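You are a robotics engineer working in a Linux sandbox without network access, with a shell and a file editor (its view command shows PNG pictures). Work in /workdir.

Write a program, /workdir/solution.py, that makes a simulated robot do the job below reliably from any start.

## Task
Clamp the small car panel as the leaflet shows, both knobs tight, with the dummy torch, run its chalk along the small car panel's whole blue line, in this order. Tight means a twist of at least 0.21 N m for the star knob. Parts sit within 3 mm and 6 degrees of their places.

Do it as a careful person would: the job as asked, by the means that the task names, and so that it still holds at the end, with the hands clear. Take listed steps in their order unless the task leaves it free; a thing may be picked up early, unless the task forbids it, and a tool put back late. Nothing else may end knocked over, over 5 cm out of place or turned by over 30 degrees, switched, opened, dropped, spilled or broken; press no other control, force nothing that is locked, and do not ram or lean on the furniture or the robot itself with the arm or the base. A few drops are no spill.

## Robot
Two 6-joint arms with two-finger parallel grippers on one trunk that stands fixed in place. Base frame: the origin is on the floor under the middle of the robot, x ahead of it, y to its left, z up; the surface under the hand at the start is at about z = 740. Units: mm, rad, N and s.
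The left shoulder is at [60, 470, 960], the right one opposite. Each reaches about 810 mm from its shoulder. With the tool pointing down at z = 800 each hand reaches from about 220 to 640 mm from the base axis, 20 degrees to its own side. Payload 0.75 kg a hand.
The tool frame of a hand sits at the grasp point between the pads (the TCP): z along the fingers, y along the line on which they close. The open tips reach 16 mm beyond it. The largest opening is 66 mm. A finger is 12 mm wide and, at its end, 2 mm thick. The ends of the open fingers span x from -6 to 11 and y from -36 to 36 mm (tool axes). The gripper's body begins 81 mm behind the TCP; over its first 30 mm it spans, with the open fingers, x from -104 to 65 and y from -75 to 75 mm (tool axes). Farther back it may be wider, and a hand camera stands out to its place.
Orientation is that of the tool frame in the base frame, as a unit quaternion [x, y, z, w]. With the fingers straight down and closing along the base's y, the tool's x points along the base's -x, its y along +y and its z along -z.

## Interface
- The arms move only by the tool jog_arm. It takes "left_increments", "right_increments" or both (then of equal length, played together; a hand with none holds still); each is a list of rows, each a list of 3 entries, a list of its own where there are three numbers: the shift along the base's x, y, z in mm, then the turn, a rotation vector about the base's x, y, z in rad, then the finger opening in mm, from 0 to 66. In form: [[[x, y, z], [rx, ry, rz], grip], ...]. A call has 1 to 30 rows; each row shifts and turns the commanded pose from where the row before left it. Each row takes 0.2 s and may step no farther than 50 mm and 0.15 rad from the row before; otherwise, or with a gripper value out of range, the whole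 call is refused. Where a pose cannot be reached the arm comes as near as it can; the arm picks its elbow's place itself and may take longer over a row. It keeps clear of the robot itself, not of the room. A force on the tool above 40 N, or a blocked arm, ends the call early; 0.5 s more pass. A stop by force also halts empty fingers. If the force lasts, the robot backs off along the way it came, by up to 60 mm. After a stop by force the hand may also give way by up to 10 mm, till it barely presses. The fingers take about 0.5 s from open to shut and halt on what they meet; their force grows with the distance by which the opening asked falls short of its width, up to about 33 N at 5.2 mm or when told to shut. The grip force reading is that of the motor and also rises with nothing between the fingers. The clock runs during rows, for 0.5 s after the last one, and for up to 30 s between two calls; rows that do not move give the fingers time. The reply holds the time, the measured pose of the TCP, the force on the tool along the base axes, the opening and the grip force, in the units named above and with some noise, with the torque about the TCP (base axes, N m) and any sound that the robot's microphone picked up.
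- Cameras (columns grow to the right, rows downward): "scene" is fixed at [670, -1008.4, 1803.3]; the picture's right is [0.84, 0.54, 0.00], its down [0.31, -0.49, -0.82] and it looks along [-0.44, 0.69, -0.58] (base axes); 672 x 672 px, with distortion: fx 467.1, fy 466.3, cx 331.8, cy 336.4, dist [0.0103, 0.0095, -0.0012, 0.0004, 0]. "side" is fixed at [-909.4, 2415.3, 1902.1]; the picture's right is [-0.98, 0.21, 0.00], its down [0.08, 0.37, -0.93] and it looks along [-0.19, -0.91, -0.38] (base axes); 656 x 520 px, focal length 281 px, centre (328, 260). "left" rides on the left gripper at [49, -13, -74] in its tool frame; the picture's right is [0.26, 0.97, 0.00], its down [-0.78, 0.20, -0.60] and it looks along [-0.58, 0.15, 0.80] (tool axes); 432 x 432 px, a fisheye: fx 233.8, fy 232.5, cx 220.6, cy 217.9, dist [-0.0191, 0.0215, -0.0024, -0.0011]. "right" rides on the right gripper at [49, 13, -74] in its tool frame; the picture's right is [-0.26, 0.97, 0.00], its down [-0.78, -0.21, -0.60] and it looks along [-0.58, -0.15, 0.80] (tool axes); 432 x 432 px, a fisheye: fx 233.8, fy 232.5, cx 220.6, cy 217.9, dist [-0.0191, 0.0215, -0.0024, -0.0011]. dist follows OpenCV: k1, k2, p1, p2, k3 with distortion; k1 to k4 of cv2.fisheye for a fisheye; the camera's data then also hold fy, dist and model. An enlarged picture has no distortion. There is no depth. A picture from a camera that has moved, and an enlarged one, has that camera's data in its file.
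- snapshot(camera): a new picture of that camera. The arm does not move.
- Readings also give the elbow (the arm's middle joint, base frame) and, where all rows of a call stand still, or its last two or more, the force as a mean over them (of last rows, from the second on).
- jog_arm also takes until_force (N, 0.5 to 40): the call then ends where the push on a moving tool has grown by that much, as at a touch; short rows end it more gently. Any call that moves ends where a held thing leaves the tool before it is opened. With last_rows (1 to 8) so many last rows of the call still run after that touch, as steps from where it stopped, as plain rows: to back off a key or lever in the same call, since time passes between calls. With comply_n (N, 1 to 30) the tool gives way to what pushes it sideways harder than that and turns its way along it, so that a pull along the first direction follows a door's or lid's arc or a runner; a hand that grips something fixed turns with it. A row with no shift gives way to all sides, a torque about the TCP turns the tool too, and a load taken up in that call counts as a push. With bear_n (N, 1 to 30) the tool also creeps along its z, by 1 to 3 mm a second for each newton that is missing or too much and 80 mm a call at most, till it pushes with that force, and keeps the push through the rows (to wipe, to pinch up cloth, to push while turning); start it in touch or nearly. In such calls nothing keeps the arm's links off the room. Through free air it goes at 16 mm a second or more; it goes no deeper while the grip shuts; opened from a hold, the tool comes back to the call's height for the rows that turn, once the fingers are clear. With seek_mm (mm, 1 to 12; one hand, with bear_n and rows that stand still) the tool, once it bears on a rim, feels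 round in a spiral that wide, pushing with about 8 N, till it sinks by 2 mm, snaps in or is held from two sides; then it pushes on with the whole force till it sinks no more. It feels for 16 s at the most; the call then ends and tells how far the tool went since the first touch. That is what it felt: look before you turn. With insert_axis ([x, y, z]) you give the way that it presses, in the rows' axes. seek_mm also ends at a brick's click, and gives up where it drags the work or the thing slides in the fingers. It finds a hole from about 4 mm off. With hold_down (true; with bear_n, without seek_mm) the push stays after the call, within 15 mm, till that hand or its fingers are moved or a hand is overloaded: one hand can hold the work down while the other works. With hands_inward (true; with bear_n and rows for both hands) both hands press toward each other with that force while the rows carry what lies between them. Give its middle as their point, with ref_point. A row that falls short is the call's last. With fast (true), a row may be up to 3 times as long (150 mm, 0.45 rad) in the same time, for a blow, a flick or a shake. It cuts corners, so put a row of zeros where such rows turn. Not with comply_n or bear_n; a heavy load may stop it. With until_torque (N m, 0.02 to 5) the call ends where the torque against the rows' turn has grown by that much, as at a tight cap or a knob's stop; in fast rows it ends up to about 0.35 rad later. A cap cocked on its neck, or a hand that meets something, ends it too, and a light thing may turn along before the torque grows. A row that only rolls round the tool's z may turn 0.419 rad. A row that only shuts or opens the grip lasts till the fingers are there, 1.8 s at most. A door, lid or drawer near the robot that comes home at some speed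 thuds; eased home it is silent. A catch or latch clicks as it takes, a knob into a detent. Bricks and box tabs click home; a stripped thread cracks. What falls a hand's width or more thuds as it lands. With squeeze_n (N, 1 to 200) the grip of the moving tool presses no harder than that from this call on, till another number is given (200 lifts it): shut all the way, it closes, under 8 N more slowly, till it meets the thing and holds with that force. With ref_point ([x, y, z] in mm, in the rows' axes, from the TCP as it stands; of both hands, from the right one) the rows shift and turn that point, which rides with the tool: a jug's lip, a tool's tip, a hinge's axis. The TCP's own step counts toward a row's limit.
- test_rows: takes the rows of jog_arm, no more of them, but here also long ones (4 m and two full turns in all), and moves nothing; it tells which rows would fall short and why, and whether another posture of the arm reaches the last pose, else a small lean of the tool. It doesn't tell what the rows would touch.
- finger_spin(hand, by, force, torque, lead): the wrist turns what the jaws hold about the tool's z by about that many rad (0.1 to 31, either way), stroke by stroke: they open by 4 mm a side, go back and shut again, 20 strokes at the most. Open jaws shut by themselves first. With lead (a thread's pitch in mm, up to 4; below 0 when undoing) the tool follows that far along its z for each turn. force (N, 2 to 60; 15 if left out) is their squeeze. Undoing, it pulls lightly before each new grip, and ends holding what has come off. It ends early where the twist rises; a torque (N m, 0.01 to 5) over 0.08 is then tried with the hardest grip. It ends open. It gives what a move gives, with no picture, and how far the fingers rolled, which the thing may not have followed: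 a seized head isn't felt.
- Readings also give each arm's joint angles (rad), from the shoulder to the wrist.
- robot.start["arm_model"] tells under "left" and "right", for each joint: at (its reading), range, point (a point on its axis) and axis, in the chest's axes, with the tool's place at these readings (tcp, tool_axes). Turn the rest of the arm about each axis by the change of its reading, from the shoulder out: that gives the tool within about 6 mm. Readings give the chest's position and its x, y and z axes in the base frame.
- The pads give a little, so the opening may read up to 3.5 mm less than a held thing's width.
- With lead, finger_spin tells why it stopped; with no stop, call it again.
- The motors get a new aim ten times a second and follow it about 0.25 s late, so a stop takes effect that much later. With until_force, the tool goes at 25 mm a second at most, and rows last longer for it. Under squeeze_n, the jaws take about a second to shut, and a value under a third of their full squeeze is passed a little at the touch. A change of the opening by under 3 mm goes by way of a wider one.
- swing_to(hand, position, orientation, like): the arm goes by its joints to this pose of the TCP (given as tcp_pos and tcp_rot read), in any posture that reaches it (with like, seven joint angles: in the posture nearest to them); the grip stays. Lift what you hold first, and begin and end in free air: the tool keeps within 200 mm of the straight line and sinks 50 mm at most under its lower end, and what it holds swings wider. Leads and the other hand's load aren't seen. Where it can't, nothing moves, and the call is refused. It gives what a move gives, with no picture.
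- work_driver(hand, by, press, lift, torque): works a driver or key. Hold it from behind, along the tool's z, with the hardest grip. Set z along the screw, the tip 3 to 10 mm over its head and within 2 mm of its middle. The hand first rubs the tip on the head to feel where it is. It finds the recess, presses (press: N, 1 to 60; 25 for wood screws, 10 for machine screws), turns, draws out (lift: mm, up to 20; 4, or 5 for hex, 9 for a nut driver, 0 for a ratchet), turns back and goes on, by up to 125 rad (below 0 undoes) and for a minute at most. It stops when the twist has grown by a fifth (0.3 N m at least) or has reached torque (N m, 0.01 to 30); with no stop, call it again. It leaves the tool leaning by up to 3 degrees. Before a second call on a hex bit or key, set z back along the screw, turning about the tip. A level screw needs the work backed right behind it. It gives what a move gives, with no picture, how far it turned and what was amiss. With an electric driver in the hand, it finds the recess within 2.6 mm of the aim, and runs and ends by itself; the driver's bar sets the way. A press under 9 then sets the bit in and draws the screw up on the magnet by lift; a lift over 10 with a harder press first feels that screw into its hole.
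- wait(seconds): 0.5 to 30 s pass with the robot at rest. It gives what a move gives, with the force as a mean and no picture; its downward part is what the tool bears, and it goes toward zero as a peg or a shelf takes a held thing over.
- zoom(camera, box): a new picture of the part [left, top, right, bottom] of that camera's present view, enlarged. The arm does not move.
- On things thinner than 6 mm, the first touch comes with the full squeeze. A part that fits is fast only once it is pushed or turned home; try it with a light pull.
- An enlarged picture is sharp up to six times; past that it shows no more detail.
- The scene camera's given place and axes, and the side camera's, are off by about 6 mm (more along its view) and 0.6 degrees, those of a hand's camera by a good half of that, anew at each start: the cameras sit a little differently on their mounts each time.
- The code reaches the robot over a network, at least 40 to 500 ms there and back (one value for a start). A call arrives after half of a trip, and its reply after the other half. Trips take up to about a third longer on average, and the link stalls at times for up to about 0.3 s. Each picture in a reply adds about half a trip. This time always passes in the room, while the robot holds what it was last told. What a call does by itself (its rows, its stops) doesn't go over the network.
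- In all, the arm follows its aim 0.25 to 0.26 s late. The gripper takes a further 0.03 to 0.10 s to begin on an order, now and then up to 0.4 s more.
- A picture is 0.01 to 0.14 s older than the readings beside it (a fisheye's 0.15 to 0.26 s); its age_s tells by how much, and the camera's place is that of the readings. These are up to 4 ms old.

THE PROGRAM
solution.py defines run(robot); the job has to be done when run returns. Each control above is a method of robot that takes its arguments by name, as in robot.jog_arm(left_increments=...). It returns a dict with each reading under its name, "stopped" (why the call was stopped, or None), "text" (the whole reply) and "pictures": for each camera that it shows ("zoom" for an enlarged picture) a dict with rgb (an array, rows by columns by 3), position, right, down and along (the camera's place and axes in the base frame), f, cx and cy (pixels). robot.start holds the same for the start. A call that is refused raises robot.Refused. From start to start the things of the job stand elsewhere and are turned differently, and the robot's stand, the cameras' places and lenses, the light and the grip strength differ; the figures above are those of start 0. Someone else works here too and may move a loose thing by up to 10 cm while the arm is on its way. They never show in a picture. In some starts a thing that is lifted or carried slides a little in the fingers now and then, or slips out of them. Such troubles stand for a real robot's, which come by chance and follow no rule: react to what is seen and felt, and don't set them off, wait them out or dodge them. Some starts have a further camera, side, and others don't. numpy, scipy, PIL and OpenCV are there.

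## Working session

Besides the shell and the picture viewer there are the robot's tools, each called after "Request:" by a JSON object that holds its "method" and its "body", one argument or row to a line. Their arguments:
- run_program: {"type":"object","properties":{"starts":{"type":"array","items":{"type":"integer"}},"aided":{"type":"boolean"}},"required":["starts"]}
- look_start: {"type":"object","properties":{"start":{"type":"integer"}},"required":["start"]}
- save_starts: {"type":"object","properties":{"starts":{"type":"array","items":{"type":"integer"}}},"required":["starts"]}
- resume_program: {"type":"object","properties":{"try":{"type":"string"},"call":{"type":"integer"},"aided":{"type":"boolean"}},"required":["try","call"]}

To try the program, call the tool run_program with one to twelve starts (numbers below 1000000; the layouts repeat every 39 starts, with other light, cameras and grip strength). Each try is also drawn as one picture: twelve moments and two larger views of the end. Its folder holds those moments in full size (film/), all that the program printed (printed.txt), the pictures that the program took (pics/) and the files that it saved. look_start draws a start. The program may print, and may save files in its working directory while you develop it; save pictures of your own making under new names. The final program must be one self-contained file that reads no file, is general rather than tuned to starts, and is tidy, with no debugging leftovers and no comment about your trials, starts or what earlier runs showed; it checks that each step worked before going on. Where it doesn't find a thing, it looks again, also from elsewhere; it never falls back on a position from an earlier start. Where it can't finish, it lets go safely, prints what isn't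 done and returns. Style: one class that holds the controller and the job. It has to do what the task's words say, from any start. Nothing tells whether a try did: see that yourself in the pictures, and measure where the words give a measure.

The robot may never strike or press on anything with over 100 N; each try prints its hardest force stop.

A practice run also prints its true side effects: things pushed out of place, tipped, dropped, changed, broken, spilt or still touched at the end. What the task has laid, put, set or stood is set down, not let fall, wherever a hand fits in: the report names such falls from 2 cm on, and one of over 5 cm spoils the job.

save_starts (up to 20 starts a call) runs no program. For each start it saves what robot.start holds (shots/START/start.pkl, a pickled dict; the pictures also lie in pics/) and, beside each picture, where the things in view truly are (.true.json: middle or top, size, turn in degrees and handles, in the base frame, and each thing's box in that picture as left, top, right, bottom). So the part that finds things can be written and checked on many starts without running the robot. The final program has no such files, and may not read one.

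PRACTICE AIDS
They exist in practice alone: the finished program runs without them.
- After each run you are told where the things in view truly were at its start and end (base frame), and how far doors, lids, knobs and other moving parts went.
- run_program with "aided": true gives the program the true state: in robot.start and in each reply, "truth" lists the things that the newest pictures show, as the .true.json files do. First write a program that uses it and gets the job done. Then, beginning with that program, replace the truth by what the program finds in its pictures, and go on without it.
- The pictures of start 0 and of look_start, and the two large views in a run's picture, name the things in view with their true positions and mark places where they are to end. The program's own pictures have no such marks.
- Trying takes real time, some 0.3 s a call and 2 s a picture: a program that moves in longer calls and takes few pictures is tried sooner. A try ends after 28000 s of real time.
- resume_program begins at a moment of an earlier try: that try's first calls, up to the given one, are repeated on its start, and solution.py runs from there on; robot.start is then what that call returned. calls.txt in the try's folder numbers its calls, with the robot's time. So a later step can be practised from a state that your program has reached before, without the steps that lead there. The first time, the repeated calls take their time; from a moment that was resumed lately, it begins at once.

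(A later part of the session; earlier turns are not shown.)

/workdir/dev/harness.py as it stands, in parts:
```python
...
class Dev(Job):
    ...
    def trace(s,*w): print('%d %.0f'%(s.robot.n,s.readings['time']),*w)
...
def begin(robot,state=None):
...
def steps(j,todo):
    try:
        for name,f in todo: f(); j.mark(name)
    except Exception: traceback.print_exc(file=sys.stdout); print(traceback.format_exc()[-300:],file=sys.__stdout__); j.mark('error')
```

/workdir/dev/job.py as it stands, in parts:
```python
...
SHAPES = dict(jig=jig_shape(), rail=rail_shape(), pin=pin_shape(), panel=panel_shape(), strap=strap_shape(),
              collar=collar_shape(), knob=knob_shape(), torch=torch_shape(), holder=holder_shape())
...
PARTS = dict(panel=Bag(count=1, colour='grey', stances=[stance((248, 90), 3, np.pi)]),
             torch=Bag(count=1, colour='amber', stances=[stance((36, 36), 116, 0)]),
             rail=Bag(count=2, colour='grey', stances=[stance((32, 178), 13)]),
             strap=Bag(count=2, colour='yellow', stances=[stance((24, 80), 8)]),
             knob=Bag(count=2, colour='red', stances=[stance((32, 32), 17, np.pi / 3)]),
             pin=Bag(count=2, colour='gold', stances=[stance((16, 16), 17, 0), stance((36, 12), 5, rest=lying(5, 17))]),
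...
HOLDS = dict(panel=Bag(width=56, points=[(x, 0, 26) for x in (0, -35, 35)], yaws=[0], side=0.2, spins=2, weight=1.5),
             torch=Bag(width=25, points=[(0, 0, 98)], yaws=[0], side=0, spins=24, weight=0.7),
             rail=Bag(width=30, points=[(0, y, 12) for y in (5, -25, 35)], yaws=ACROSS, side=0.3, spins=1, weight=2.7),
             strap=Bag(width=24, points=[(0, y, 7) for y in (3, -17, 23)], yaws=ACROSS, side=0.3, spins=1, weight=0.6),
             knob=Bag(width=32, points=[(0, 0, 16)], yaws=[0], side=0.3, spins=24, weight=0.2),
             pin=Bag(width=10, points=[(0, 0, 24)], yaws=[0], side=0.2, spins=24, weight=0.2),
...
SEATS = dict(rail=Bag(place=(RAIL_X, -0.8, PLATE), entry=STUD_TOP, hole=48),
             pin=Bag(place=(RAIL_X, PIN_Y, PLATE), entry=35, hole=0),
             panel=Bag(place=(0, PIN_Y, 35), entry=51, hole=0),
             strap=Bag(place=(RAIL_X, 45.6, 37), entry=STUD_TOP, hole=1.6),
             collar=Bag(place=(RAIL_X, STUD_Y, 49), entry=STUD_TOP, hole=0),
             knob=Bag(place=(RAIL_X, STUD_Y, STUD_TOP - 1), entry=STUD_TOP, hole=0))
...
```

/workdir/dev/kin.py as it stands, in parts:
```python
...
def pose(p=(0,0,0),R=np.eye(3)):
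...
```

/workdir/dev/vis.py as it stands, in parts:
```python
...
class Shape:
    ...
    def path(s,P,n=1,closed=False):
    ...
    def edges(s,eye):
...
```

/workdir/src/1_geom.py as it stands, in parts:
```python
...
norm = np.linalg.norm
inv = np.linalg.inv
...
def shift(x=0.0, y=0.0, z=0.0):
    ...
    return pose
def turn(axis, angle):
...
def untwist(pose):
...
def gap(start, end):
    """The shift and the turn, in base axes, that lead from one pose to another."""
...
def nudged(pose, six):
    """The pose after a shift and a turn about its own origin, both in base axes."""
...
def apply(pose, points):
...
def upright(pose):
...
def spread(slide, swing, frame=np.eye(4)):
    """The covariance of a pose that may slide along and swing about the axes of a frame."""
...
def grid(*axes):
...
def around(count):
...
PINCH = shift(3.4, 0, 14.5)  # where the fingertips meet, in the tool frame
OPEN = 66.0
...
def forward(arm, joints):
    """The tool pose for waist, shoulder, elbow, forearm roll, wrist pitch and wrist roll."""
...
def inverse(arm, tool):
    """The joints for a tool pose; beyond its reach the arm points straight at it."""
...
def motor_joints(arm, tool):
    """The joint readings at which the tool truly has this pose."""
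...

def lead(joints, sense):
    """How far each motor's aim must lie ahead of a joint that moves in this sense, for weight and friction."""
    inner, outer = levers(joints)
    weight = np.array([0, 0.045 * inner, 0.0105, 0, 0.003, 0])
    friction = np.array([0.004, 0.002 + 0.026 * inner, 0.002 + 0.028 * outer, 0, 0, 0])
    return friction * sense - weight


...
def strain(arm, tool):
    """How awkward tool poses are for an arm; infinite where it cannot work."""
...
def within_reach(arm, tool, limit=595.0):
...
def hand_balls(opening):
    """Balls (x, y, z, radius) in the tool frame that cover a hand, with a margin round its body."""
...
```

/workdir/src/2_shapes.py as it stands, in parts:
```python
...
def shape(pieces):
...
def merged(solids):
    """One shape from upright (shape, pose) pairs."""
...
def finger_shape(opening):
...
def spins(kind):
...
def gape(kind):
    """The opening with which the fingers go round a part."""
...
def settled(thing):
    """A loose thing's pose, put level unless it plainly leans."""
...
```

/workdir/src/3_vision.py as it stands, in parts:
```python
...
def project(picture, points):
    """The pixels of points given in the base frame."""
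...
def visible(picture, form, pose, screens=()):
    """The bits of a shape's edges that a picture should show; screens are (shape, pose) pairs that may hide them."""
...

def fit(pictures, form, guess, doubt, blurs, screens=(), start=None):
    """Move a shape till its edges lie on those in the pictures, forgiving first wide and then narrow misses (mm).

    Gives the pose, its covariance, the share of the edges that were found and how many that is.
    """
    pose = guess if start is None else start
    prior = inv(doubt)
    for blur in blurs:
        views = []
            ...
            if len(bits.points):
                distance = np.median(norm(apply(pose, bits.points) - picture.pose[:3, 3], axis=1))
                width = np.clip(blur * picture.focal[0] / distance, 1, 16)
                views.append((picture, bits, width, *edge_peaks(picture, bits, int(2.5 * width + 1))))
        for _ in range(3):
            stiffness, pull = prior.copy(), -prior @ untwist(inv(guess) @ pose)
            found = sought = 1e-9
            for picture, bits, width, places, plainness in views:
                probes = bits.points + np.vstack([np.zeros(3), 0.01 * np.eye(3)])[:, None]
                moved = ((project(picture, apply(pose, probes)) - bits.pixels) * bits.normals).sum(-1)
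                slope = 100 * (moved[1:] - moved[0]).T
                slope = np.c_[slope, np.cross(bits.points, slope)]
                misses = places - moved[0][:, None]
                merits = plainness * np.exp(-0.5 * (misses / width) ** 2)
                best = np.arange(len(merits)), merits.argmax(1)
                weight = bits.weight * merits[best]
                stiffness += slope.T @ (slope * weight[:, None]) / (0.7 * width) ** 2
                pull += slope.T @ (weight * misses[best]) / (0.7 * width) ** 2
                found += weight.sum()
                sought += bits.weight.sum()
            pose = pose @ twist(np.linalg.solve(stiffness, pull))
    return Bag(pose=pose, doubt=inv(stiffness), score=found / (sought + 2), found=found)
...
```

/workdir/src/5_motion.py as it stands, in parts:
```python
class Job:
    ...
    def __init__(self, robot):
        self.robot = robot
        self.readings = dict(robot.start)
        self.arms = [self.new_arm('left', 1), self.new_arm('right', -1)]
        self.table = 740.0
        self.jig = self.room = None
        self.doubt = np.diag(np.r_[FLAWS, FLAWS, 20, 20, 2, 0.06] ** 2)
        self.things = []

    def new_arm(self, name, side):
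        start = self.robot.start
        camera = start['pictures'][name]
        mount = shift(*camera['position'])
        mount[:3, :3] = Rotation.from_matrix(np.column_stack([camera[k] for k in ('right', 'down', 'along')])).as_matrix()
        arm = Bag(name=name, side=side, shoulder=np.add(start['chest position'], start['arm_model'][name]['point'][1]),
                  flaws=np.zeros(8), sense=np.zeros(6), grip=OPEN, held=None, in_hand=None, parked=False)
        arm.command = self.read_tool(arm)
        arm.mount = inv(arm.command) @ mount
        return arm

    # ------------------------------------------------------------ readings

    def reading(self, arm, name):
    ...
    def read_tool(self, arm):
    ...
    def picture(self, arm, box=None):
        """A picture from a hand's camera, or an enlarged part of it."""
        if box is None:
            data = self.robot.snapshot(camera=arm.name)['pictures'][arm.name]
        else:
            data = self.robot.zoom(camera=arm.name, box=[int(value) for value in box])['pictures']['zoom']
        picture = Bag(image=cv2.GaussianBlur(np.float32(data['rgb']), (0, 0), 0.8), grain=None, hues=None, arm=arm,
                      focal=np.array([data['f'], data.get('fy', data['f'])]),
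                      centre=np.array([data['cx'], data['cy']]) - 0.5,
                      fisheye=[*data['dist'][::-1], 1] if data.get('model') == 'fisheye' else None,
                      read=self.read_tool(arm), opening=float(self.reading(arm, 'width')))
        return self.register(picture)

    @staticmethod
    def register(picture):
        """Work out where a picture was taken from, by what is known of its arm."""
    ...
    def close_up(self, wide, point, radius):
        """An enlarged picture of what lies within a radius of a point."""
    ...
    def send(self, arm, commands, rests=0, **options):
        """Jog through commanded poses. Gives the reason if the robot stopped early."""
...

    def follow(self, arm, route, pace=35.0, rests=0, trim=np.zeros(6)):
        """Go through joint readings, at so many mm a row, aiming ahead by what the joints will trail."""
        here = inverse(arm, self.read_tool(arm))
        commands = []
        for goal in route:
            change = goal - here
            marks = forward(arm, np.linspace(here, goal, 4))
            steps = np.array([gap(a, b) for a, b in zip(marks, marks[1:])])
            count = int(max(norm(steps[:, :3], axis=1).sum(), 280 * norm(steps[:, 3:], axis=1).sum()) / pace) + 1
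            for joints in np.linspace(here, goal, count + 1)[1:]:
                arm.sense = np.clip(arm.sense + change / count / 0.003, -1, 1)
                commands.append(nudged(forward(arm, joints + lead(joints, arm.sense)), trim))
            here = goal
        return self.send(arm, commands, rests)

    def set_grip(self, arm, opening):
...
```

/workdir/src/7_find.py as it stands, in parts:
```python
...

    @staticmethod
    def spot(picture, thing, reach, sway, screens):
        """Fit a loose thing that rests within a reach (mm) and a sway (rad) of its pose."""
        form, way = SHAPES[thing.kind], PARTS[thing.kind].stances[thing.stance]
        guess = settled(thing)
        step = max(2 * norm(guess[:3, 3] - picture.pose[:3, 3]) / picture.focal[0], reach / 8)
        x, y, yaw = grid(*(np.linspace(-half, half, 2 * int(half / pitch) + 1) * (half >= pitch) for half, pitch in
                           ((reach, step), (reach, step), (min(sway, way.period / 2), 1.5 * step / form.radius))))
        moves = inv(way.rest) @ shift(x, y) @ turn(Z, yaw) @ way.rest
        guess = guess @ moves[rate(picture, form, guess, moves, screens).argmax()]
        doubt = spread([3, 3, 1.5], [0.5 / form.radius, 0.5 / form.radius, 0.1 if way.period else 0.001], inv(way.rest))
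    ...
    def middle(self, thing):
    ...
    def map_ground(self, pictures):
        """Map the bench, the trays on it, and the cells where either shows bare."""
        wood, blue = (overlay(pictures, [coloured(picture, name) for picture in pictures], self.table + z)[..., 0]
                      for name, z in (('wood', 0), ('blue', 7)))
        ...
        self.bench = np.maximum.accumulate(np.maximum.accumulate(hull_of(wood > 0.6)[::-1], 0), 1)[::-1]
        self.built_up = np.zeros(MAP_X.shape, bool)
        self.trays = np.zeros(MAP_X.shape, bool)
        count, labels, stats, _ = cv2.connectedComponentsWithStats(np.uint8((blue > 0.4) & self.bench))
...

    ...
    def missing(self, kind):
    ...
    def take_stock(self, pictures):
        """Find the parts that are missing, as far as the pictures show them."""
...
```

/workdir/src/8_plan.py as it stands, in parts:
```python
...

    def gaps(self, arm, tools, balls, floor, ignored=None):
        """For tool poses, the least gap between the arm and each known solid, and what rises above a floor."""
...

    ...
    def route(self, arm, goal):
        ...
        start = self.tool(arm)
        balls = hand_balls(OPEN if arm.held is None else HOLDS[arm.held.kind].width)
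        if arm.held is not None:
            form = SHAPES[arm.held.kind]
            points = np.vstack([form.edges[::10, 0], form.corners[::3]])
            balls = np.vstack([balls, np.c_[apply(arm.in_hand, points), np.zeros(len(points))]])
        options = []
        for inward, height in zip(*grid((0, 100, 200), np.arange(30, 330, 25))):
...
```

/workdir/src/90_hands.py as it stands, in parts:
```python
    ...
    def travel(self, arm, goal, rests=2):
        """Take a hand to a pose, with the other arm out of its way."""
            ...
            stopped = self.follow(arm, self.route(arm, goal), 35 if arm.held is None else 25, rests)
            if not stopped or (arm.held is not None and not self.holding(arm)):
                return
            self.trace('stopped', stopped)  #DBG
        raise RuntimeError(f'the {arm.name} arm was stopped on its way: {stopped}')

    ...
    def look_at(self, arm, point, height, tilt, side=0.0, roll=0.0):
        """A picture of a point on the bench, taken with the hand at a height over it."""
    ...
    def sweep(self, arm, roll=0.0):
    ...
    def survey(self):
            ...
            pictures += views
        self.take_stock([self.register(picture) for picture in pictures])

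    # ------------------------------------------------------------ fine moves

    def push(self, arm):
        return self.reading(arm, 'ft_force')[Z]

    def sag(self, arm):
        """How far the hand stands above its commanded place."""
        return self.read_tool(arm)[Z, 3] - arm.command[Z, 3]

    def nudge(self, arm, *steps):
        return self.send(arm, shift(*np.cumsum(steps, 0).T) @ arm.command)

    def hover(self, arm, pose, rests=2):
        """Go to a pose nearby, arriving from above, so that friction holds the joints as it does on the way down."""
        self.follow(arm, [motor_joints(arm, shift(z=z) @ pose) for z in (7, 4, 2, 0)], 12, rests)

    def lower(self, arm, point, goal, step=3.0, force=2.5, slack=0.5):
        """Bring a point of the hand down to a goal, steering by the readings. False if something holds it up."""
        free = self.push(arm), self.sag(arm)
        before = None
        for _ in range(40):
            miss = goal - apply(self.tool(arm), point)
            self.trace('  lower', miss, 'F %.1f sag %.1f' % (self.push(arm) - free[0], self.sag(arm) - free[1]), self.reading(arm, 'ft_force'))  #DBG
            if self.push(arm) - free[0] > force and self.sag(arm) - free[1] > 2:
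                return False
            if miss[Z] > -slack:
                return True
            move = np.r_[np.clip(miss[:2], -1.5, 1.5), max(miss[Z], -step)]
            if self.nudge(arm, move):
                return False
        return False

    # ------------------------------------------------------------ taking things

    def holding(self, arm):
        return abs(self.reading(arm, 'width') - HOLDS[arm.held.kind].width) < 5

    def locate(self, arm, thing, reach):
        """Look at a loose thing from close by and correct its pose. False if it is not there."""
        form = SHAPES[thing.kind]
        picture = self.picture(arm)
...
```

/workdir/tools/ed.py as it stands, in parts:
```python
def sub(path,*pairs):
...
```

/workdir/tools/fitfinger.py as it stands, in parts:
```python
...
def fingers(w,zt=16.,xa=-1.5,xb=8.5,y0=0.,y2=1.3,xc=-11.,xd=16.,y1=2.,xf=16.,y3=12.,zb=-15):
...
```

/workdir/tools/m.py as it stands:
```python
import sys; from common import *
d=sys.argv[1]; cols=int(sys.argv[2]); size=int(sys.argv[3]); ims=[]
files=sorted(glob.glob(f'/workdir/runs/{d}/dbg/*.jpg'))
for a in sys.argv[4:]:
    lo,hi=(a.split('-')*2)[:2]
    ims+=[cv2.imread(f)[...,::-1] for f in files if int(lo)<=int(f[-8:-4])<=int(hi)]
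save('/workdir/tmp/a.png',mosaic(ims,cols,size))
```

```bash
cd /workdir && python3 - <<'E'
import sys; sys.path.insert(0,'tools')
from ed import sub
sub('src/1_geom.py','''def lead(joints, sense):''','''def lead(joints, sense, load):''',
"np.array([0, 0.045 * inner, 0.0105, 0, 0.003, 0])","np.array([0, (0.045 + load / 265) * inner, 0.0105 + load / 130 * outer, 0, 0.003, 0])")
sub('src/3_vision.py','''def fit(pictures''','''def drift(picture, bits, pose):
    """How far each bit has moved along its normal at a pose, and the slope of that for the pose's six freedoms."""
    probes = bits.points + np.vstack([np.zeros(3), 0.01 * np.eye(3)])[:, None]
    moved = ((project(picture, apply(pose, probes)) - bits.pixels) * bits.normals).sum(-1)
    slope = 100 * (moved[1:] - moved[0]).T
    return moved[0], np.c_[slope, np.cross(bits.points, slope)]


def fit(pictures''',
'''                probes = bits.points + np.vstack([np.zeros(3), 0.01 * np.eye(3)])[:, None]
                moved = ((project(picture, apply(pose, probes)) - bits.pixels) * bits.normals).sum(-1)
                slope = 100 * (moved[1:] - moved[0]).T
                slope = np.c_[slope, np.cross(bits.points, slope)]
                misses = places - moved[0][:, None]
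''','''                moved, slope = drift(picture, bits, pose)
                misses = places - moved[:, None]
''')
sub('src/5_motion.py',"pace=35.0, rests=0, trim=np.zeros(6)):","pace=35.0, rests=0):",
"        commands = []\n","        load = 0 if arm.held is None else HOLDS[arm.held.kind].weight\n        commands = []\n",
"nudged(forward(arm, joints + lead(joints, arm.sense)), trim))","forward(arm, joints + lead(joints, arm.sense, load)))",
"        return self.register(picture)\n","        if box is None:\n            arm.sample = picture\n        return self.register(picture)\n")
sub('src/7_find.py',"MAP_X.shape, bool)\n        self.trays","MAP_X.shape, bool)\n        self.trays")
s=open('src/90_hands.py').read()
s=s.replace("        self.take_stock([self.register(picture) for picture in pictures])","        self.map_ground([self.register(picture) for picture in pictures])\n        self.take_stock(pictures)")
s=s.replace('''            if not stopped or (arm.held is not None and not self.holding(arm)):
                return
            self.trace('stopped', stopped)  #DBG
''','''            if not stopped:
                return
''')
s=s[:s.index("    # ------------------------------------------------------------ fine moves")]
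s+='''    # ------------------------------------------------------------ fine moves

    def pressure(self, arm):
        """The upward force on a hand, and how far the hand stands above its commanded place."""
        return np.array([self.reading(arm, 'ft_force')[Z], self.read_tool(arm)[Z, 3] - arm.command[Z, 3]])

    def nudge(self, arm, *steps):
        return self.send(arm, shift(*np.cumsum(steps, 0).T) @ arm.command)

    def bearings(self, arm):
        """The axes that point outward from an arm's shoulder, across, and up."""
        return turn(Z, inverse(arm, self.tool(arm))[0])[:3, :3]

    def hover(self, arm, pose):
        """Go to a pose nearby, arriving from above, so that friction holds the joints as it does on the way down."""
        self.follow(arm, [motor_joints(arm, within_reach(arm, shift(z=z) @ pose, 601)) for z in (8, 4, 2, 0)], 12, 2)

    def rise(self, arm, height, pace=8.0):
        self.follow(arm, [motor_joints(arm, within_reach(arm, shift(z=z) @ self.tool(arm), 601))
                          for z in np.linspace(0, height, int(height / pace) + 2)[1:]], rests=1)

    def lower(self, arm, point, goal, step=3.0, force=3.0, gate=0.0, tolerance=0.8):
        """Bring a point of the hand down to a goal, steering by the readings. False if something holds it up.

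        It waits at the gate, a height over the goal, till it is in line. Friction makes each reversal costly, so
        small misses against the last direction are let be, and larger ones get a kick.
        """
        axes = self.bearings(arm)
        free, waits = [self.pressure(arm)], 0
        for _ in range(60):
            miss = (goal - apply(self.tool(arm), point)) @ axes
            load = self.pressure(arm) - np.median(free, 0)
            self.trace('  lower', miss, load, self.reading(arm, 'ft_force') @ axes)  #DBG
            if load[0] > force and load[1] > 1.5:
                return False
            if miss[Z] > -0.6:
                return True
            if load[0] < 1.5:
                free.append(self.pressure(arm))
            against = miss[:2] * arm.heading < 0
            move = np.clip(0.7 * miss[:2], -2, 2) + against * np.sign(miss[:2]) * [1.0, 2.0]
            move *= ~against | (np.abs(miss[:2]) > tolerance)
            arm.heading = np.where(np.abs(move) > 0.3, np.sign(move), arm.heading)
            drop = min(step, -miss[Z])
            if np.abs(miss[:2]).max() > tolerance and waits < 7 and -miss[Z] - gate < drop:
                drop, waits = max(-miss[Z] - gate, 0), waits + 1
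            if self.nudge(arm, axes @ [*move, -drop]):
                break
        return False

    # ------------------------------------------------------------ taking things

    def forget(self, thing):
        self.things = [other for other in self.things if other is not thing]

    def mind_load(self, arm):
        """Raise LookupError if the held thing has left the fingers."""
        if arm.held is not None and self.reading(arm, 'width') < 0.55 * HOLDS[arm.held.kind].width:
            thing, arm.held = arm.held, None
            self.forget(thing)
            self.clue = arm, apply(self.tool(arm), PINCH[:3, 3])
            raise LookupError(f'the {thing.kind} left the fingers')

    def recover(self, kind):
        """Look for what is missing: first round the last clue, then all over the bench."""
        pictures = []
        for angles in ((0.1, 0, 0), (0.3, 0.3, 1.3), (0.3, -0.3, -1.3)) if self.clue else ():
            if self.missing(kind):
                pictures.append(self.look_at(*self.clue, 190, *angles))
                self.take_stock(pictures)
        self.clue = None
        for roll, arm in ((roll, arm) for roll in (0.9, -0.9) for arm in sorted(self.arms, key=lambda arm: arm.parked)):
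            if self.missing(kind):
                self.take_stock(self.sweep(arm, roll))

    def locate(self, arm, thing, reach):
        """Look at a loose thing from close by and correct its pose. Raises LookupError if it is not there."""
        form, way = SHAPES[thing.kind], PARTS[thing.kind].stances[thing.stance]
        picture = self.picture(arm)
        screens = self.screens(picture, self.middle(thing), thing)
        sight = self.spot(picture, thing, reach, 0.4 * reach / form.radius, screens)
        self.show('locate', [picture], form, sight, screens)  #DBG
        if form.radius < 50:
            zoom = self.close_up(picture, apply(sight.pose, form.middle), form.radius + 8)
            doubt = spread(2, [0.03, 0.03, 0.05 if way.period else 0.001], inv(way.rest))
            sight = fit([picture, zoom], form, sight.pose, doubt, (1.5, 1, 0.6, 0.35), screens)
            self.show('locate', [zoom], form, sight, screens)  #DBG
        self.trace('locate', thing.kind, round(sight.score, 2), gap(thing.pose, sight.pose) * [1, 1, 1, 57, 57, 57])  #DBG
        if sight.score < 0.45:
            self.forget(thing)
            self.clue = arm, self.middle(thing)
            raise LookupError(f'the {thing.kind} is not where it was')
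        thing.pose = sight.pose

    def pick(self, plan):
        arm, thing = plan.arm, plan.thing
        pinch = apply(plan.hold, PINCH[:3, 3])
        clear = apply(thing.pose, SHAPES[thing.kind].corners)[:, Z].max() - apply(thing.pose, pinch)[Z]
        arm.grip = gape(thing.kind)
        self.travel(arm, within_reach(arm, shift(z=clear + 40) @ settled(thing) @ plan.hold))
        self.locate(arm, thing, 12)
        self.hover(arm, shift(z=clear + 11) @ settled(thing) @ plan.hold)
        self.locate(arm, thing, 4)
        goal = apply(thing.pose, pinch)
        self.lower(arm, PINCH[:3, 3], goal, step=5, gate=clear + 2, tolerance=1.4)
        if apply(self.tool(arm), PINCH[:3, 3])[Z] - goal[Z] > min(clear - 1, 4):
            thing.failed.append(settled(thing) @ plan.hold)
            self.rise(arm, 30)
            raise LookupError(f'the fingers were held up beside the {thing.kind}')
        self.set_grip(arm, 0)
        arm.held, arm.in_hand = thing, inv(self.tool(arm)) @ thing.pose
        self.trace('gripped', self.reading(arm, 'width'), untwist(plan.hold @ arm.in_hand) * [1, 1, 1, 57, 57, 57])  #DBG
        arm.in_hand = shift(y=-apply(arm.in_hand, pinch)[Y]) @ arm.in_hand
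        self.rise(arm, 75 if thing.kind == 'torch' else 20, 6)
        self.check_hold(arm, [self.picture(arm)], 1.5)

    def check_hold(self, arm, pictures, play=1.0):
        """See how the held thing lies in the fingers."""
        kind, guess = arm.held.kind, self.tool(arm) @ arm.in_hand
        doubt = spread(play * np.array([1.5, 0.6, 1.5]), play * np.array([0.04, 0.08, 0.04]), inv(arm.in_hand) @ PINCH)
        if not PARTS[kind].stances[0].period:
            doubt = inv(inv(doubt) + np.diag([0, 0, 0, 0, 0, 1e6]))
        screens = self.screens(pictures[0], guess[:3, 3])
        sight = fit(pictures, SHAPES[kind], guess, doubt, np.geomspace(1 + 2 * play, 0.2, 7), screens)
        self.show('held', pictures, SHAPES[kind], sight, screens)  #DBG
        self.trace('held', kind, round(sight.score, 2), gap(guess, sight.pose) * [1, 1, 1, 57, 57, 57], 'w', self.reading(arm, 'width'))  #DBG
        arm.in_hand = inv(self.tool(arm)) @ sight.pose
        return sight.score

    # ------------------------------------------------------------ placing things

    def assembly(self):
        """The jig with what sits on it, as one shape."""
        return merged([(SHAPES['jig'], np.eye(4))]
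                      + [(SHAPES[thing.kind], thing.seat) for thing in self.things if thing.seat is not None])

    def vantage(self, arm, pose, point):
        """A pose near a given one from which the held thing leaves the best view of a point of the jig."""
        assembly, best = self.assembly(), (np.inf, pose)
        for radius, angle in zip(*grid((20, 45), around(8))):
            tool = shift(radius * np.cos(angle), radius * np.sin(angle)) @ pose
            if strain(arm, tool) > 2 or self.gaps(arm, tool[None], self.hand(arm), self.table).min() < 8:
                continue
            view = Bag(**{**vars(arm.sample), 'pose': tool @ arm.mount,
                          'screens': [(finger_shape(self.reading(arm, 'width')), tool)]})
            bits = visible(view, assembly, self.jig, [(SHAPES[arm.held.kind], tool @ arm.in_hand)])
            bits.points -= point
            slope = drift(view, bits, self.jig @ shift(*point))[1]
            weight = bits.weight / (1 + (norm(bits.points, axis=1) / 60) ** 2)
            doubt = inv(slope.T @ (slope * weight[:, None]) + inv(spread(3, 0.012)))
            best = min(best, (np.trace(doubt[:3, :3]) * (30 + radius), tool), key=lambda option: option[0])
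        return best[1]

    def sight_seat(self, arm, point, play=1.0):
        """See the held thing and the jig in the same pictures, round a point of the jig."""
        wide = self.picture(arm)
        pictures = [wide, self.close_up(wide, apply(self.jig, point), 36)]
        self.check_hold(arm, pictures)
        screens = [(SHAPES[arm.held.kind], self.tool(arm) @ arm.in_hand)]
        sight = fit(pictures, self.assembly(), self.jig, spread(3 * play, 0.012 * play, shift(*point)),
                    np.geomspace(1 + 3 * play, 0.3, 6), screens)
        self.show('seat', pictures, self.assembly(), sight, screens)  #DBG
        self.trace('jig', round(sight.score, 2), gap(self.jig @ shift(*point), sight.pose @ shift(*point)) * [1, 1, 1, 57, 57, 57])  #DBG
        self.jig = sight.pose

    def let_go(self, arm):
        thing, arm.held = arm.held, None
        thing.pose = self.tool(arm) @ arm.in_hand
        self.set_grip(arm, gape(thing.kind))
        self.rise(arm, 45)

    def set_down(self, arm, pose):
        thing = arm.held
        self.travel(arm, shift(z=22) @ pose @ inv(arm.in_hand))
        self.check_hold(arm, [self.picture(arm)])
        self.hover(arm, shift(z=10) @ pose @ inv(arm.in_hand))
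        self.lower(arm, arm.in_hand[:3, 3], pose[:3, 3] - [0, 0, 4], force=2, tolerance=3)
        self.let_go(arm)

    def insert(self, arm, seat):
        thing, fitting = arm.held, SEATS[arm.held.kind]
        hole = np.array([0, fitting.hole, 0])
        mouth = np.r_[apply(seat, hole)[:2], fitting.entry]

        def above(height):
            return self.jig @ shift(z=fitting.entry - seat[Z, 3] + height) @ seat @ inv(arm.in_hand)

        self.travel(arm, self.vantage(arm, above(24), mouth))
        self.sight_seat(arm, mouth)
        self.hover(arm, above(12))
        self.sight_seat(arm, mouth + [0, 0, 10], 0.15)
        if self.lower(arm, apply(arm.in_hand, hole), apply(self.jig, mouth - [0, 0, 4]), step=2.5, gate=7):
            self.lower(arm, apply(arm.in_hand, hole), apply(self.jig @ seat, hole - [0, 0, 3]), step=5, tolerance=1.3)
        miss = untwist(inv(self.jig @ seat) @ self.tool(arm) @ arm.in_hand)
        self.trace('inserted', thing.kind, miss * [1, 1, 1, 57, 57, 57])  #DBG
        self.sight_seat(arm, apply(inv(self.jig) @ self.tool(arm) @ arm.in_hand, hole + [0, 0, 8]), 0.4)
        miss = untwist(inv(self.jig @ seat) @ self.tool(arm) @ arm.in_hand)
        self.trace('inserted', thing.kind, miss * [1, 1, 1, 57, 57, 57])  #DBG
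        return miss[Z] < 3

    def inspect(self, arm, thing, seat):
        """Where a released thing is, in the jig's frame."""
        form = SHAPES[thing.kind]
        wide = self.picture(arm)
        pictures = [wide, self.close_up(wide, apply(self.jig @ seat, form.middle), form.radius + 20)]
        jig = fit(pictures, self.assembly(), self.jig, spread(1.5, 0.006, seat), (2.5, 1.5, 1, 0.5, 0.3),
                  [(form, self.jig @ seat)])
        self.show('seat', pictures, self.assembly(), jig, [(form, self.jig @ seat)])  #DBG
        self.jig = jig.pose
        screens = [(self.assembly(), self.jig)]
        doubt = spread(2, [0.04, 0.04, 0.04 if PARTS[thing.kind].stances[0].period else 0.001])
        sight = fit(pictures, form, self.jig @ seat, doubt, (3, 2, 1, 0.5, 0.3), screens)
        self.show('part', pictures, form, sight, screens)  #DBG
        self.trace('inspect', thing.kind, round(jig.score, 2), round(sight.score, 2), gap(seat, inv(self.jig) @ sight.pose) * [1, 1, 1, 57, 57, 57])  #DBG
        return inv(self.jig) @ sight.pose

    def choose(self, things, targets, rise):
        for leaning in (False, True):
            plan = min((self.plan(thing, targets, rise, leaning) for thing in things), key=lambda plan: plan.cost)
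            if plan.cost < 8:
                break
        if not np.isfinite(plan.cost):
            raise RuntimeError(f'no hand can bring the {plan.thing.kind} to its place')
        self.trace('== plan', plan.thing.kind, plan.arm.name, round(plan.cost, 1), 'tilt', round(np.degrees(-np.arcsin(plan.hold[2, 0]))), round(plan.hold[2, 1], 2), plan.thing.pose[:3, 3], plan.goal[:3, 3], plan.direct)  #DBG
        return plan

    def mount(self, kind):
        """Put one part of a kind in a free seat on the jig."""
        fitting = SEATS[kind]
        seats = [shift(*np.multiply(fitting.place, [side, 1, 1])) for side in (1, -1)[:PARTS[kind].count]]
        taken = [thing.seat[X, 3] for thing in self.things if thing.kind == kind and thing.seat is not None]
        seats = np.concatenate([seat @ spins(kind) for seat in seats if all(abs(seat[X, 3] - x) > 50 for x in taken)])
        for _ in range(8):
            try:
                self.recover(kind)
                loose = [thing for thing in self.things if thing.kind == kind and thing.seat is None]
                if not loose:
                    raise RuntimeError(f'a {kind} is nowhere to be seen')
                plan = self.choose(loose, self.jig @ seats, fitting.entry - fitting.place[Z] + 12)
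                seat = upright(inv(self.jig) @ plan.goal)
                self.pick(plan)
                if not plan.direct:
                    self.set_down(plan.arm, plan.goal)
                    continue
                if not self.insert(plan.arm, seat):
                    raise RuntimeError('insert')
                if kind == 'knob':
                    return
                self.let_go(plan.arm)
                plan.thing.seat = upright(self.inspect(plan.arm, plan.thing, seat))
                plan.thing.seat[Z, 3] = seat[Z, 3]
                return
            except LookupError as trouble:
                print(f'{trouble}; trying again')
        raise RuntimeError(f'a {kind} would not go to its place')

    def show(self, *data):  #DBG
        pass  #DBG

'''
open('src/90_hands.py','w').write(s)
sub('src/8_plan.py','''        balls = hand_balls(OPEN if arm.held is None else HOLDS[arm.held.kind].width)
        if arm.held is not None:
            form = SHAPES[arm.held.kind]
            points = np.vstack([form.edges[::10, 0], form.corners[::3]])
            balls = np.vstack([balls, np.c_[apply(arm.in_hand, points), np.zeros(len(points))]])
''','''        balls = self.hand(arm)
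''','''    def gaps(''','''    @staticmethod
    def hand(arm):
        """Balls that cover a hand and what it holds."""
        if arm.held is None:
            return hand_balls(arm.grip)
        form = SHAPES[arm.held.kind]
        points = apply(arm.in_hand, np.vstack([form.edges[::10, 0], form.corners[::3]]))
        return np.vstack([hand_balls(HOLDS[arm.held.kind].width), np.c_[points, np.zeros(len(points))]])

    def gaps(''')
sub('src/5_motion.py','''                arm.command = self.read_tool(arm)
                return self.readings['stopped']
            for row in batch:
                arm.command = nudged(arm.command, row)
        return None''','''                arm.command = self.read_tool(arm)
                break
            for row in batch:
                arm.command = nudged(arm.command, row)
        self.mind_load(arm)
        return self.readings['stopped']''',
"        return self.send(arm, commands, rests)\n","        arm.heading = np.zeros(2)\n        return self.send(arm, commands, rests)\n",
"self.jig = self.room = None","self.jig = self.room = self.clue = None",
"flaws=np.zeros(8), sense=np.zeros(6),","flaws=np.zeros(8), sense=np.zeros(6), heading=np.zeros(2),")
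E
sh build.sh
cat > solution.py <<'E'
import sys; sys.path.insert(0,'/workdir/dev')
from harness import *
def run(robot):
    j=begin(robot)
    steps(j,[('survey',j.survey)]+[(k,lambda k=k:j.mount(k[:-1])) for k in 'rail1 rail2 pin1 pin2 panel1 strap1 strap2 collar1 collar2 knob1'.split()])
E
```

```text
(no output)
```

Request:
{"method": "run_program", "body": {
  "starts": [0,2,11],
  "aided": true
}}

```text
start 0: the program ran to its end; ended at 241 s after 166 calls; force stops 0; side effects: tj rail0 is still touched; picture: runs/018_start0/film.png
truly, at the start (base frame, mm): trim jig middle [505.0, -5.0, 777.0], turned -94.0 degrees; jig rail middle [409.0, 393.0, 756.0], turned -90.0 degrees; locating pin middle [411.0, 263.0, 763.0], turned 70.0 degrees; jig rail middle [408.0, 318.0, 756.0], turned -90.0 degrees; locating pin middle [335.0, 198.0, 763.0], turned -71.0 degrees; small car panel middle [556.0, 322.0, 771.0], turned -90.0 degrees; jig strap middle [396.0, -266.0, 751.0], turned 17.0 degrees; jig strap middle [315.0, 37.0, 746.0], turned 146.0 degrees; thrust collar middle [313.0, -321.0, 744.0], turned 66.0 degrees; thrust collar middle [511.0, -417.0, 744.0], turned -10.0 degrees; star knob middle [519.0, -294.0, 756.0], turned -26.0 degrees; star knob middle [582.0, -387.0, 752.0], turned 77.0 degrees; dummy torch middle [581.0, -318.0, 810.0], turned -90.0 degrees; blue clamp tray middle [497.0, -277.0, 772.0], turned -90.0 degrees; blue panel tray middle [456.0, 322.0, 749.0], turned -90.0 degrees
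truly, at the end (base frame, mm): trim jig middle [505.0, -5.0, 777.0], turned -94.0 degrees; jig rail middle [498.0, -106.0, 796.0], turned -94.0 degrees; locating pin middle [411.0, 263.0, 763.0], turned 70.0 degrees; jig rail middle [511.0, 97.0, 766.0], turned -94.0 degrees; locating pin middle [335.0, 198.0, 763.0], turned -71.0 degrees; small car panel middle [556.0, 322.0, 771.0], turned -90.0 degrees; jig strap middle [396.0, -266.0, 751.0], turned 17.0 degrees; jig strap middle [315.0, 37.0, 746.0], turned 146.0 degrees; thrust collar middle [313.0, -321.0, 744.0], turned 66.0 degrees; thrust collar middle [511.0, -417.0, 744.0], turned -10.0 degrees; star knob middle [519.0, -294.0, 756.0], turned -26.0 degrees; star knob middle [582.0, -387.0, 752.0], turned 77.0 degrees; dummy torch middle [581.0, -318.0, 810.0], turned -90.0 degrees; blue clamp tray middle [497.0, -277.0, 772.0], turned -90.0 degrees; jig leaflet middle [758.0, -100.0, 873.0], turned -86.0 degrees; blue panel tray middle [456.0, 322.0, 749.0], turned -90.0 degrees
MARK survey call 61
MARK rail1 call 109
',j.survey)]+[(k,lambda k=k:j.mount(k[:-1])) for k in 'rail1 rail2 pin1 pin2 panel1 strap1 strap2 collar1 collar2 knob1'.split()])
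                                                 ~~~~~~~^^^^^^^^
  File "/workdir/dev/job.py", line 1427, in mount
    raise RuntimeError('insert')
RuntimeError: insert

MARK error call 166

start 2: the program ran to its end; ended at 279 s after 166 calls; force stops 0; side effects: tj rail0 is still touched; picture: runs/018_start2/film.png
truly, at the start (base frame, mm): trim jig middle [532.0, 37.0, 777.0], turned -93.0 degrees; jig rail middle [439.0, 423.0, 756.0], turned -92.0 degrees; locating pin middle [300.0, 164.0, 758.0], turned -24.0 degrees; jig rail middle [437.0, 348.0, 756.0], turned -92.0 degrees; locating pin middle [334.0, 144.0, 758.0], turned -34.0 degrees; small car panel middle [585.0, 349.0, 771.0], turned -92.0 degrees; jig strap middle [645.0, -275.0, 746.0], turned -11.0 degrees; jig strap middle [334.0, -365.0, 746.0], turned -135.0 degrees; thrust collar middle [564.0, -210.0, 749.0], turned -121.0 degrees; thrust collar middle [507.0, -166.0, 749.0], turned -71.0 degrees; star knob middle [336.0, -9.0, 751.0], turned 1.0 degrees; star knob middle [488.0, -225.0, 756.0], turned -5.0 degrees; dummy torch middle [554.0, -274.0, 810.0], turned -90.0 degrees; blue clamp tray middle [470.0, -235.0, 772.0], turned -90.0 degrees; blue panel tray middle [485.0, 351.0, 749.0], turned -92.0 degrees
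truly, at the end (base frame, mm): trim jig middle [532.0, 37.0, 777.0], turned -93.0 degrees; jig rail middle [527.0, -63.0, 804.0], turned -94.0 degrees; jig rail middle [535.0, 139.0, 766.0], turned -92.0 degrees; small car panel middle [585.0, 349.0, 771.0], turned -92.0 degrees; jig strap middle [645.0, -275.0, 746.0], turned -11.0 degrees; thrust collar middle [564.0, -210.0, 749.0], turned -121.0 degrees; thrust collar middle [507.0, -166.0, 749.0], turned -71.0 degrees; star knob middle [336.0, -9.0, 751.0], turned 1.0 degrees; star knob middle [488.0, -225.0, 756.0], turned -5.0 degrees; dummy torch middle [554.0, -274.0, 810.0], turned -90.0 degrees; blue clamp tray middle [470.0, -235.0, 772.0], turned -90.0 degrees; jig leaflet middle [821.0, 107.0, 873.0], turned -99.0 degrees; blue panel tray middle [485.0, 351.0, 749.0], turned -92.0 degrees
MARK survey call 61
MARK rail1 call 107
',j.survey)]+[(k,lambda k=k:j.mount(k[:-1])) for k in 'rail1 rail2 pin1 pin2 panel1 strap1 strap2 collar1 collar2 knob1'.split()])
                                                 ~~~~~~~^^^^^^^^
  File "/workdir/dev/job.py", line 1427, in mount
    raise RuntimeError('insert')
RuntimeError: insert

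MARK error call 166

start 11: the program ran to its end; ended at 192 s after 99 calls; force stops 0; side effects: tj rail0 is still touched; picture: runs/018_start11/film.png
truly, at the start (base frame, mm): trim jig middle [520.0, 89.0, 777.0], turned 89.0 degrees; jig rail middle [393.0, 486.0, 756.0], turned -94.0 degrees; locating pin middle [325.0, 101.0, 758.0], turned 115.0 degrees; jig rail middle [387.0, 411.0, 756.0], turned -94.0 degrees; locating pin middle [276.0, 135.0, 758.0], turned -119.0 degrees; small car panel middle [535.0, 404.0, 771.0], turned -94.0 degrees; jig strap middle [463.0, -343.0, 746.0], turned -69.0 degrees; jig strap middle [299.0, 14.0, 746.0], turned 77.0 degrees; thrust collar middle [435.0, -232.0, 749.0], turned 95.0 degrees; thrust collar middle [396.0, -177.0, 749.0], turned -176.0 degrees; star knob middle [372.0, 162.0, 751.0], turned 22.0 degrees; star knob middle [351.0, -55.0, 751.0], turned 134.0 degrees; dummy torch middle [504.0, -225.0, 810.0], turned -90.0 degrees; blue clamp tray middle [420.0, -185.0, 772.0], turned -90.0 degrees; blue panel tray middle [435.0, 412.0, 749.0], turned -94.0 degrees; black plug middle [493.0, -495.0, 749.0], turned -90.0 degrees
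truly, at the end (base frame, mm): trim jig middle [520.0, 89.0, 777.0], turned 89.0 degrees; jig rail middle [523.0, 191.0, 800.0], turned 90.0 degrees; locating pin middle [325.0, 101.0, 758.0], turned 115.0 degrees; jig rail middle [387.0, 411.0, 756.0], turned -94.0 degrees; locating pin middle [276.0, 135.0, 758.0], turned -119.0 degrees; small car panel middle [535.0, 404.0, 771.0], turned -94.0 degrees; jig strap middle [463.0, -343.0, 746.0], turned -69.0 degrees; jig strap middle [299.0, 14.0, 746.0], turned 77.0 degrees; thrust collar middle [435.0, -232.0, 749.0], turned 95.0 degrees; thrust collar middle [396.0, -177.0, 749.0], turned -176.0 degrees; star knob middle [372.0, 162.0, 751.0], turned 22.0 degrees; star knob middle [351.0, -55.0, 751.0], turned 134.0 degrees; dummy torch middle [504.0, -225.0, 810.0], turned -90.0 degrees; blue panel tray middle [435.0, 412.0, 749.0], turned -94.0 degrees; jig leaflet middle [759.0, 23.0, 873.0], turned -89.0 degrees; black hose middle [358.0, -545.0, 744.0]
MARK survey call 61
',j.survey)]+[(k,lambda k=k:j.mount(k[:-1])) for k in 'rail1 rail2 pin1 pin2 panel1 strap1 strap2 collar1 collar2 knob1'.split()])
                                                 ~~~~~~~^^^^^^^^
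  File "/workdir/dev/job.py", line 1427, in mount
    raise RuntimeError('insert')
RuntimeError: insert

MARK error call 99
```

```bash
cd /workdir; sed -i 's/traceback.format_exc()\[-300:\]/traceback.format_exc().splitlines()[-1]/' dev/harness.py; for s in 0 2 11; do echo; grep -B24 Traceback runs/018_start$s/log.txt | cut -c1-120; done; python3 tools/m.py 018_start11 3 500 80-99
```

```text
144 216 held rail 0.79 [0.1 0.1 0.6 0.4 0.3 0. ] w 29.5
144 216 route 4.6 9 [351. -62. 970.] [502. -56. 970.] [502. -56. 864.]
148 225 held rail 0.83 [ 0.3 -0.3 -0.4 -0.7 -0.1  0. ] w 29.5
148 225 jig 0.69 [ 0.6 -0.1 -0.1 -0.1 -0.8  0.4]
151 228 held rail 0.76 [ 0.1 -0.1 -0.  -0.4 -0.1  0. ] w 29.5
151 228 jig 0.65 [-0.2 -0.3 -0.3 -0.1  0.   0. ]
151 228   lower [  0.1   0.  -16.5] [0. 0.] [ 1.2 -0.3  0.1]
152 230   lower [  0.5   0.4 -14.3] [-0.8  0.2] [ 1.3 -0.1 -0.7]
153 230   lower [ 0.9  0.2 -9.2] [-1.4 -2.2] [-0.9  0.3 -1.3]
154 231   lower [ 0.6  0.5 -8.5] [-1.1 -0.8] [-0.7  0.3 -1.4]
155 232   lower [ 1.   0.3 -4.5] [-0.2 -2.1] [-3.8  0.4 -0.9]
156 233   lower [ 0.7  0.2 -4.3] [-0.3 -2. ] [-3.9  0.6 -1.1]
157 234   lower [ 0.9  0.2 -2.2] [ 0.4 -1.1] [-3.4  0.4 -0.5]
158 235   lower [ 1.1  0.1 -0.4] [-0.3 -2.2] [-6.  -0.1 -1.1]
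158 235   lower [  1.4  -0.3 -57.2] [0. 0.] [-6.  -0.1 -1.1]
159 236   lower [  1.5  -0.4 -50.8] [-0.8 -1.2] [-5.9  0.4 -1.9]
160 237   lower [  1.4  -0.2 -45.4] [-0.4 -1.5] [-6.9 -0.3 -1.5]
161 237   lower [  0.4   0.1 -39.9] [ 0.5 -1.4] [-8.1  0.6 -0.8]
162 238   lower [ -0.1  -0.6 -36.3] [-0.3  0.6] [-6.3 -0.5 -1.4]
163 239   lower [ -0.4  -0.7 -33.9] [3.5 2.9] [-8.8  2.2  2.2]
163 239 inserted rail [-1.2  0.  31.5 -0.8 -0.9 -0.6]
165 239 held rail 0.77 [-0.2  0.3  0.2  0.7 -0.4 -0.1] w 29.5
165 239 jig 0.76 [-0.5  0.6  1.3  0.2  0.6 -0.4]
165 239 inserted rail [-0.5  0.4 29.8  0.2 -0.3 -0.3]
Traceback (most recent call last):

144 251 route 2.1 4 [393.  63. 845.] [524. -23. 873.] [524. -23. 861.]
147 257 held rail 0.75 [-0.  -0.1 -4.3 -0.1 -0.2  0.3] w 29.7
147 257 jig 0.68 [ 0.6  2.5  1.8 -0.5  0.  -0.1]
150 261 held rail 0.73 [-0.3  0.7  0.6  1.6 -0.4  0.1] w 29.7
150 261 jig 0.67 [-0.   0.3  0.4  0.  -0.   0. ]
150 261   lower [  0.6  -1.9 -10.3] [0. 0.] [ 2.3  0.8 -1.9]
151 264   lower [-0.  -1.9 -9.9] [0.8 2.1] [ 2.9 -0.7 -1.1]
152 265   lower [-0.3 -0.  -9.5] [1.  4.2] [ 0.9 -0.5 -0.9]
153 266   lower [-1.   0.4 -8.4] [1.6 4.6] [1.4 0.2 0.1]
154 267   lower [ 1.2  0.4 -3.4] [0.6 1.2] [ 2.8 -0.7 -0.9]
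155 268   lower [ 1.6  0.5 -2.9] [ 0.6 -0.4] [-5.   0.3 -0.5]
156 269   lower [ 2.   1.1 -2.6] [ 0.6 -0.6] [-6.4 -1.3 -0.4]
157 270   lower [ 1.6  1.9 -1. ] [-0.4 -1.9] [-8.1  0.3 -1.3]
158 271   lower [1.3 2.1 0.2] [-0.9 -2.9] [-9.2 -0.3 -1.9]
158 271   lower [  0.9   2.1 -56.6] [0. 0.] [-9.2 -0.4 -1.9]
159 272   lower [  0.8   1.3 -51.7] [-0.7  0.4] [-6.9 -0.  -2.6]
160 273   lower [ -0.5   1.  -49.1] [1.6 2.6] [-5.9 -0.3 -0.3]
161 274   lower [ -0.4   1.  -44.4] [0.4 2.9] [-4.7 -1.5 -1.5]
162 276   lower [ -1.1   1.3 -40.6] [1.  3.9] [-4.1 -1.2 -0.9]
163 277   lower [ -1.    1.5 -39.6] [7.2 7.5] [-4.6  1.1  5.3]
163 277 inserted rail [-0.2  1.7 36.8 -0.1  1.3 -0.7]
165 277 held rail 0.73 [-0.1 -0.1  0.  -0.1 -0.   0. ] w 29.7
165 277 jig 0.74 [-0.9 -0.3 -0.3  0.3  0.   0.2]
165 277 inserted rail [-0.6  2.4 37.1 -0.1  0.8 -0.9]
Traceback (most recent call last):

79 167 held rail 0.84 [-0.7 -0.2 -0.6 -0.1  0.4  0. ] w 29.6
79 167 jig 0.72 [-0.6  0.5 -1.4 -0.6 -0.4  0.2]
82 171 held rail 0.82 [-0.  -0.   0.1  0.1 -0.1  0. ] w 29.6
82 171 jig 0.78 [-0.  -0.5  0.3  0.1  0.1 -0.1]
82 171   lower [  0.5  -0.7 -15.2] [0. 0.] [ 0.  -0.4 -1.8]
83 174   lower [ -0.1  -0.9 -13.4] [0.9 0.8] [ 1.6 -0.5 -0.9]
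84 175   lower [ -0.2  -0.6 -10.3] [1.1 0.2] [ 0.   0.5 -0.7]
85 176   lower [-0.6 -0.9 -9. ] [1.1 1.3] [ 1.4  0.2 -0.3]
86 177   lower [-0.2 -0.8 -6.7] [-0.1  0.9] [ 1.1 -0.6 -1. ]
87 179   lower [ 0.  -0.8 -6.4] [-0.2  0.3] [ 0.4 -0.6 -1.1]
88 180   lower [-0.  -0.6 -5.5] [ 0.2 -0.9] [-1.6 -0.1 -0.8]
89 181   lower [ 0.1 -0.8 -3.6] [-0.2 -0.1] [ 0.1  0.9 -1.2]
90 182   lower [ 0.2 -0.8 -3.3] [-0.2 -0.3] [-1.2  0.1 -1.2]
91 183   lower [-0.2 -0.5 -1.2] [0.5 0.3] [-0.   0.4 -0.6]
92 184   lower [-0.  -0.1  0.1] [0.4 0. ] [-0.9 -0.6 -0.6]
92 184   lower [  0.5  -0.5 -56.7] [0. 0.] [-0.9 -0.6 -0.6]
93 186   lower [ -0.2  -0.4 -52.1] [-0.4  0.5] [-0.2  0.7 -1. ]
94 187   lower [ -0.1  -0.1 -47.3] [-0.6  0.7] [ 0.6  1.2 -1.2]
95 188   lower [ -0.1  -0.2 -42.9] [-0.8  1. ] [ 0.7  1.  -1.6]
96 189   lower [ -0.5  -0.2 -40.3] [3.6 3.3] [-0.8  1.1  2.6]
96 189 inserted rail [-0.1 -0.7 37.7 -0.4  0.2  0.4]
98 189 held rail 0.83 [-0.4  0.  -0.1 -0.   1.6 -0. ] w 29.7
98 189 jig 0.86 [ 0.8 -0.1  1.   0.1  0.3 -0.1]
98 189 inserted rail [ 0.1  0.4 36.9  0.9  0.4  0.5]
Traceback (most recent call last):
```

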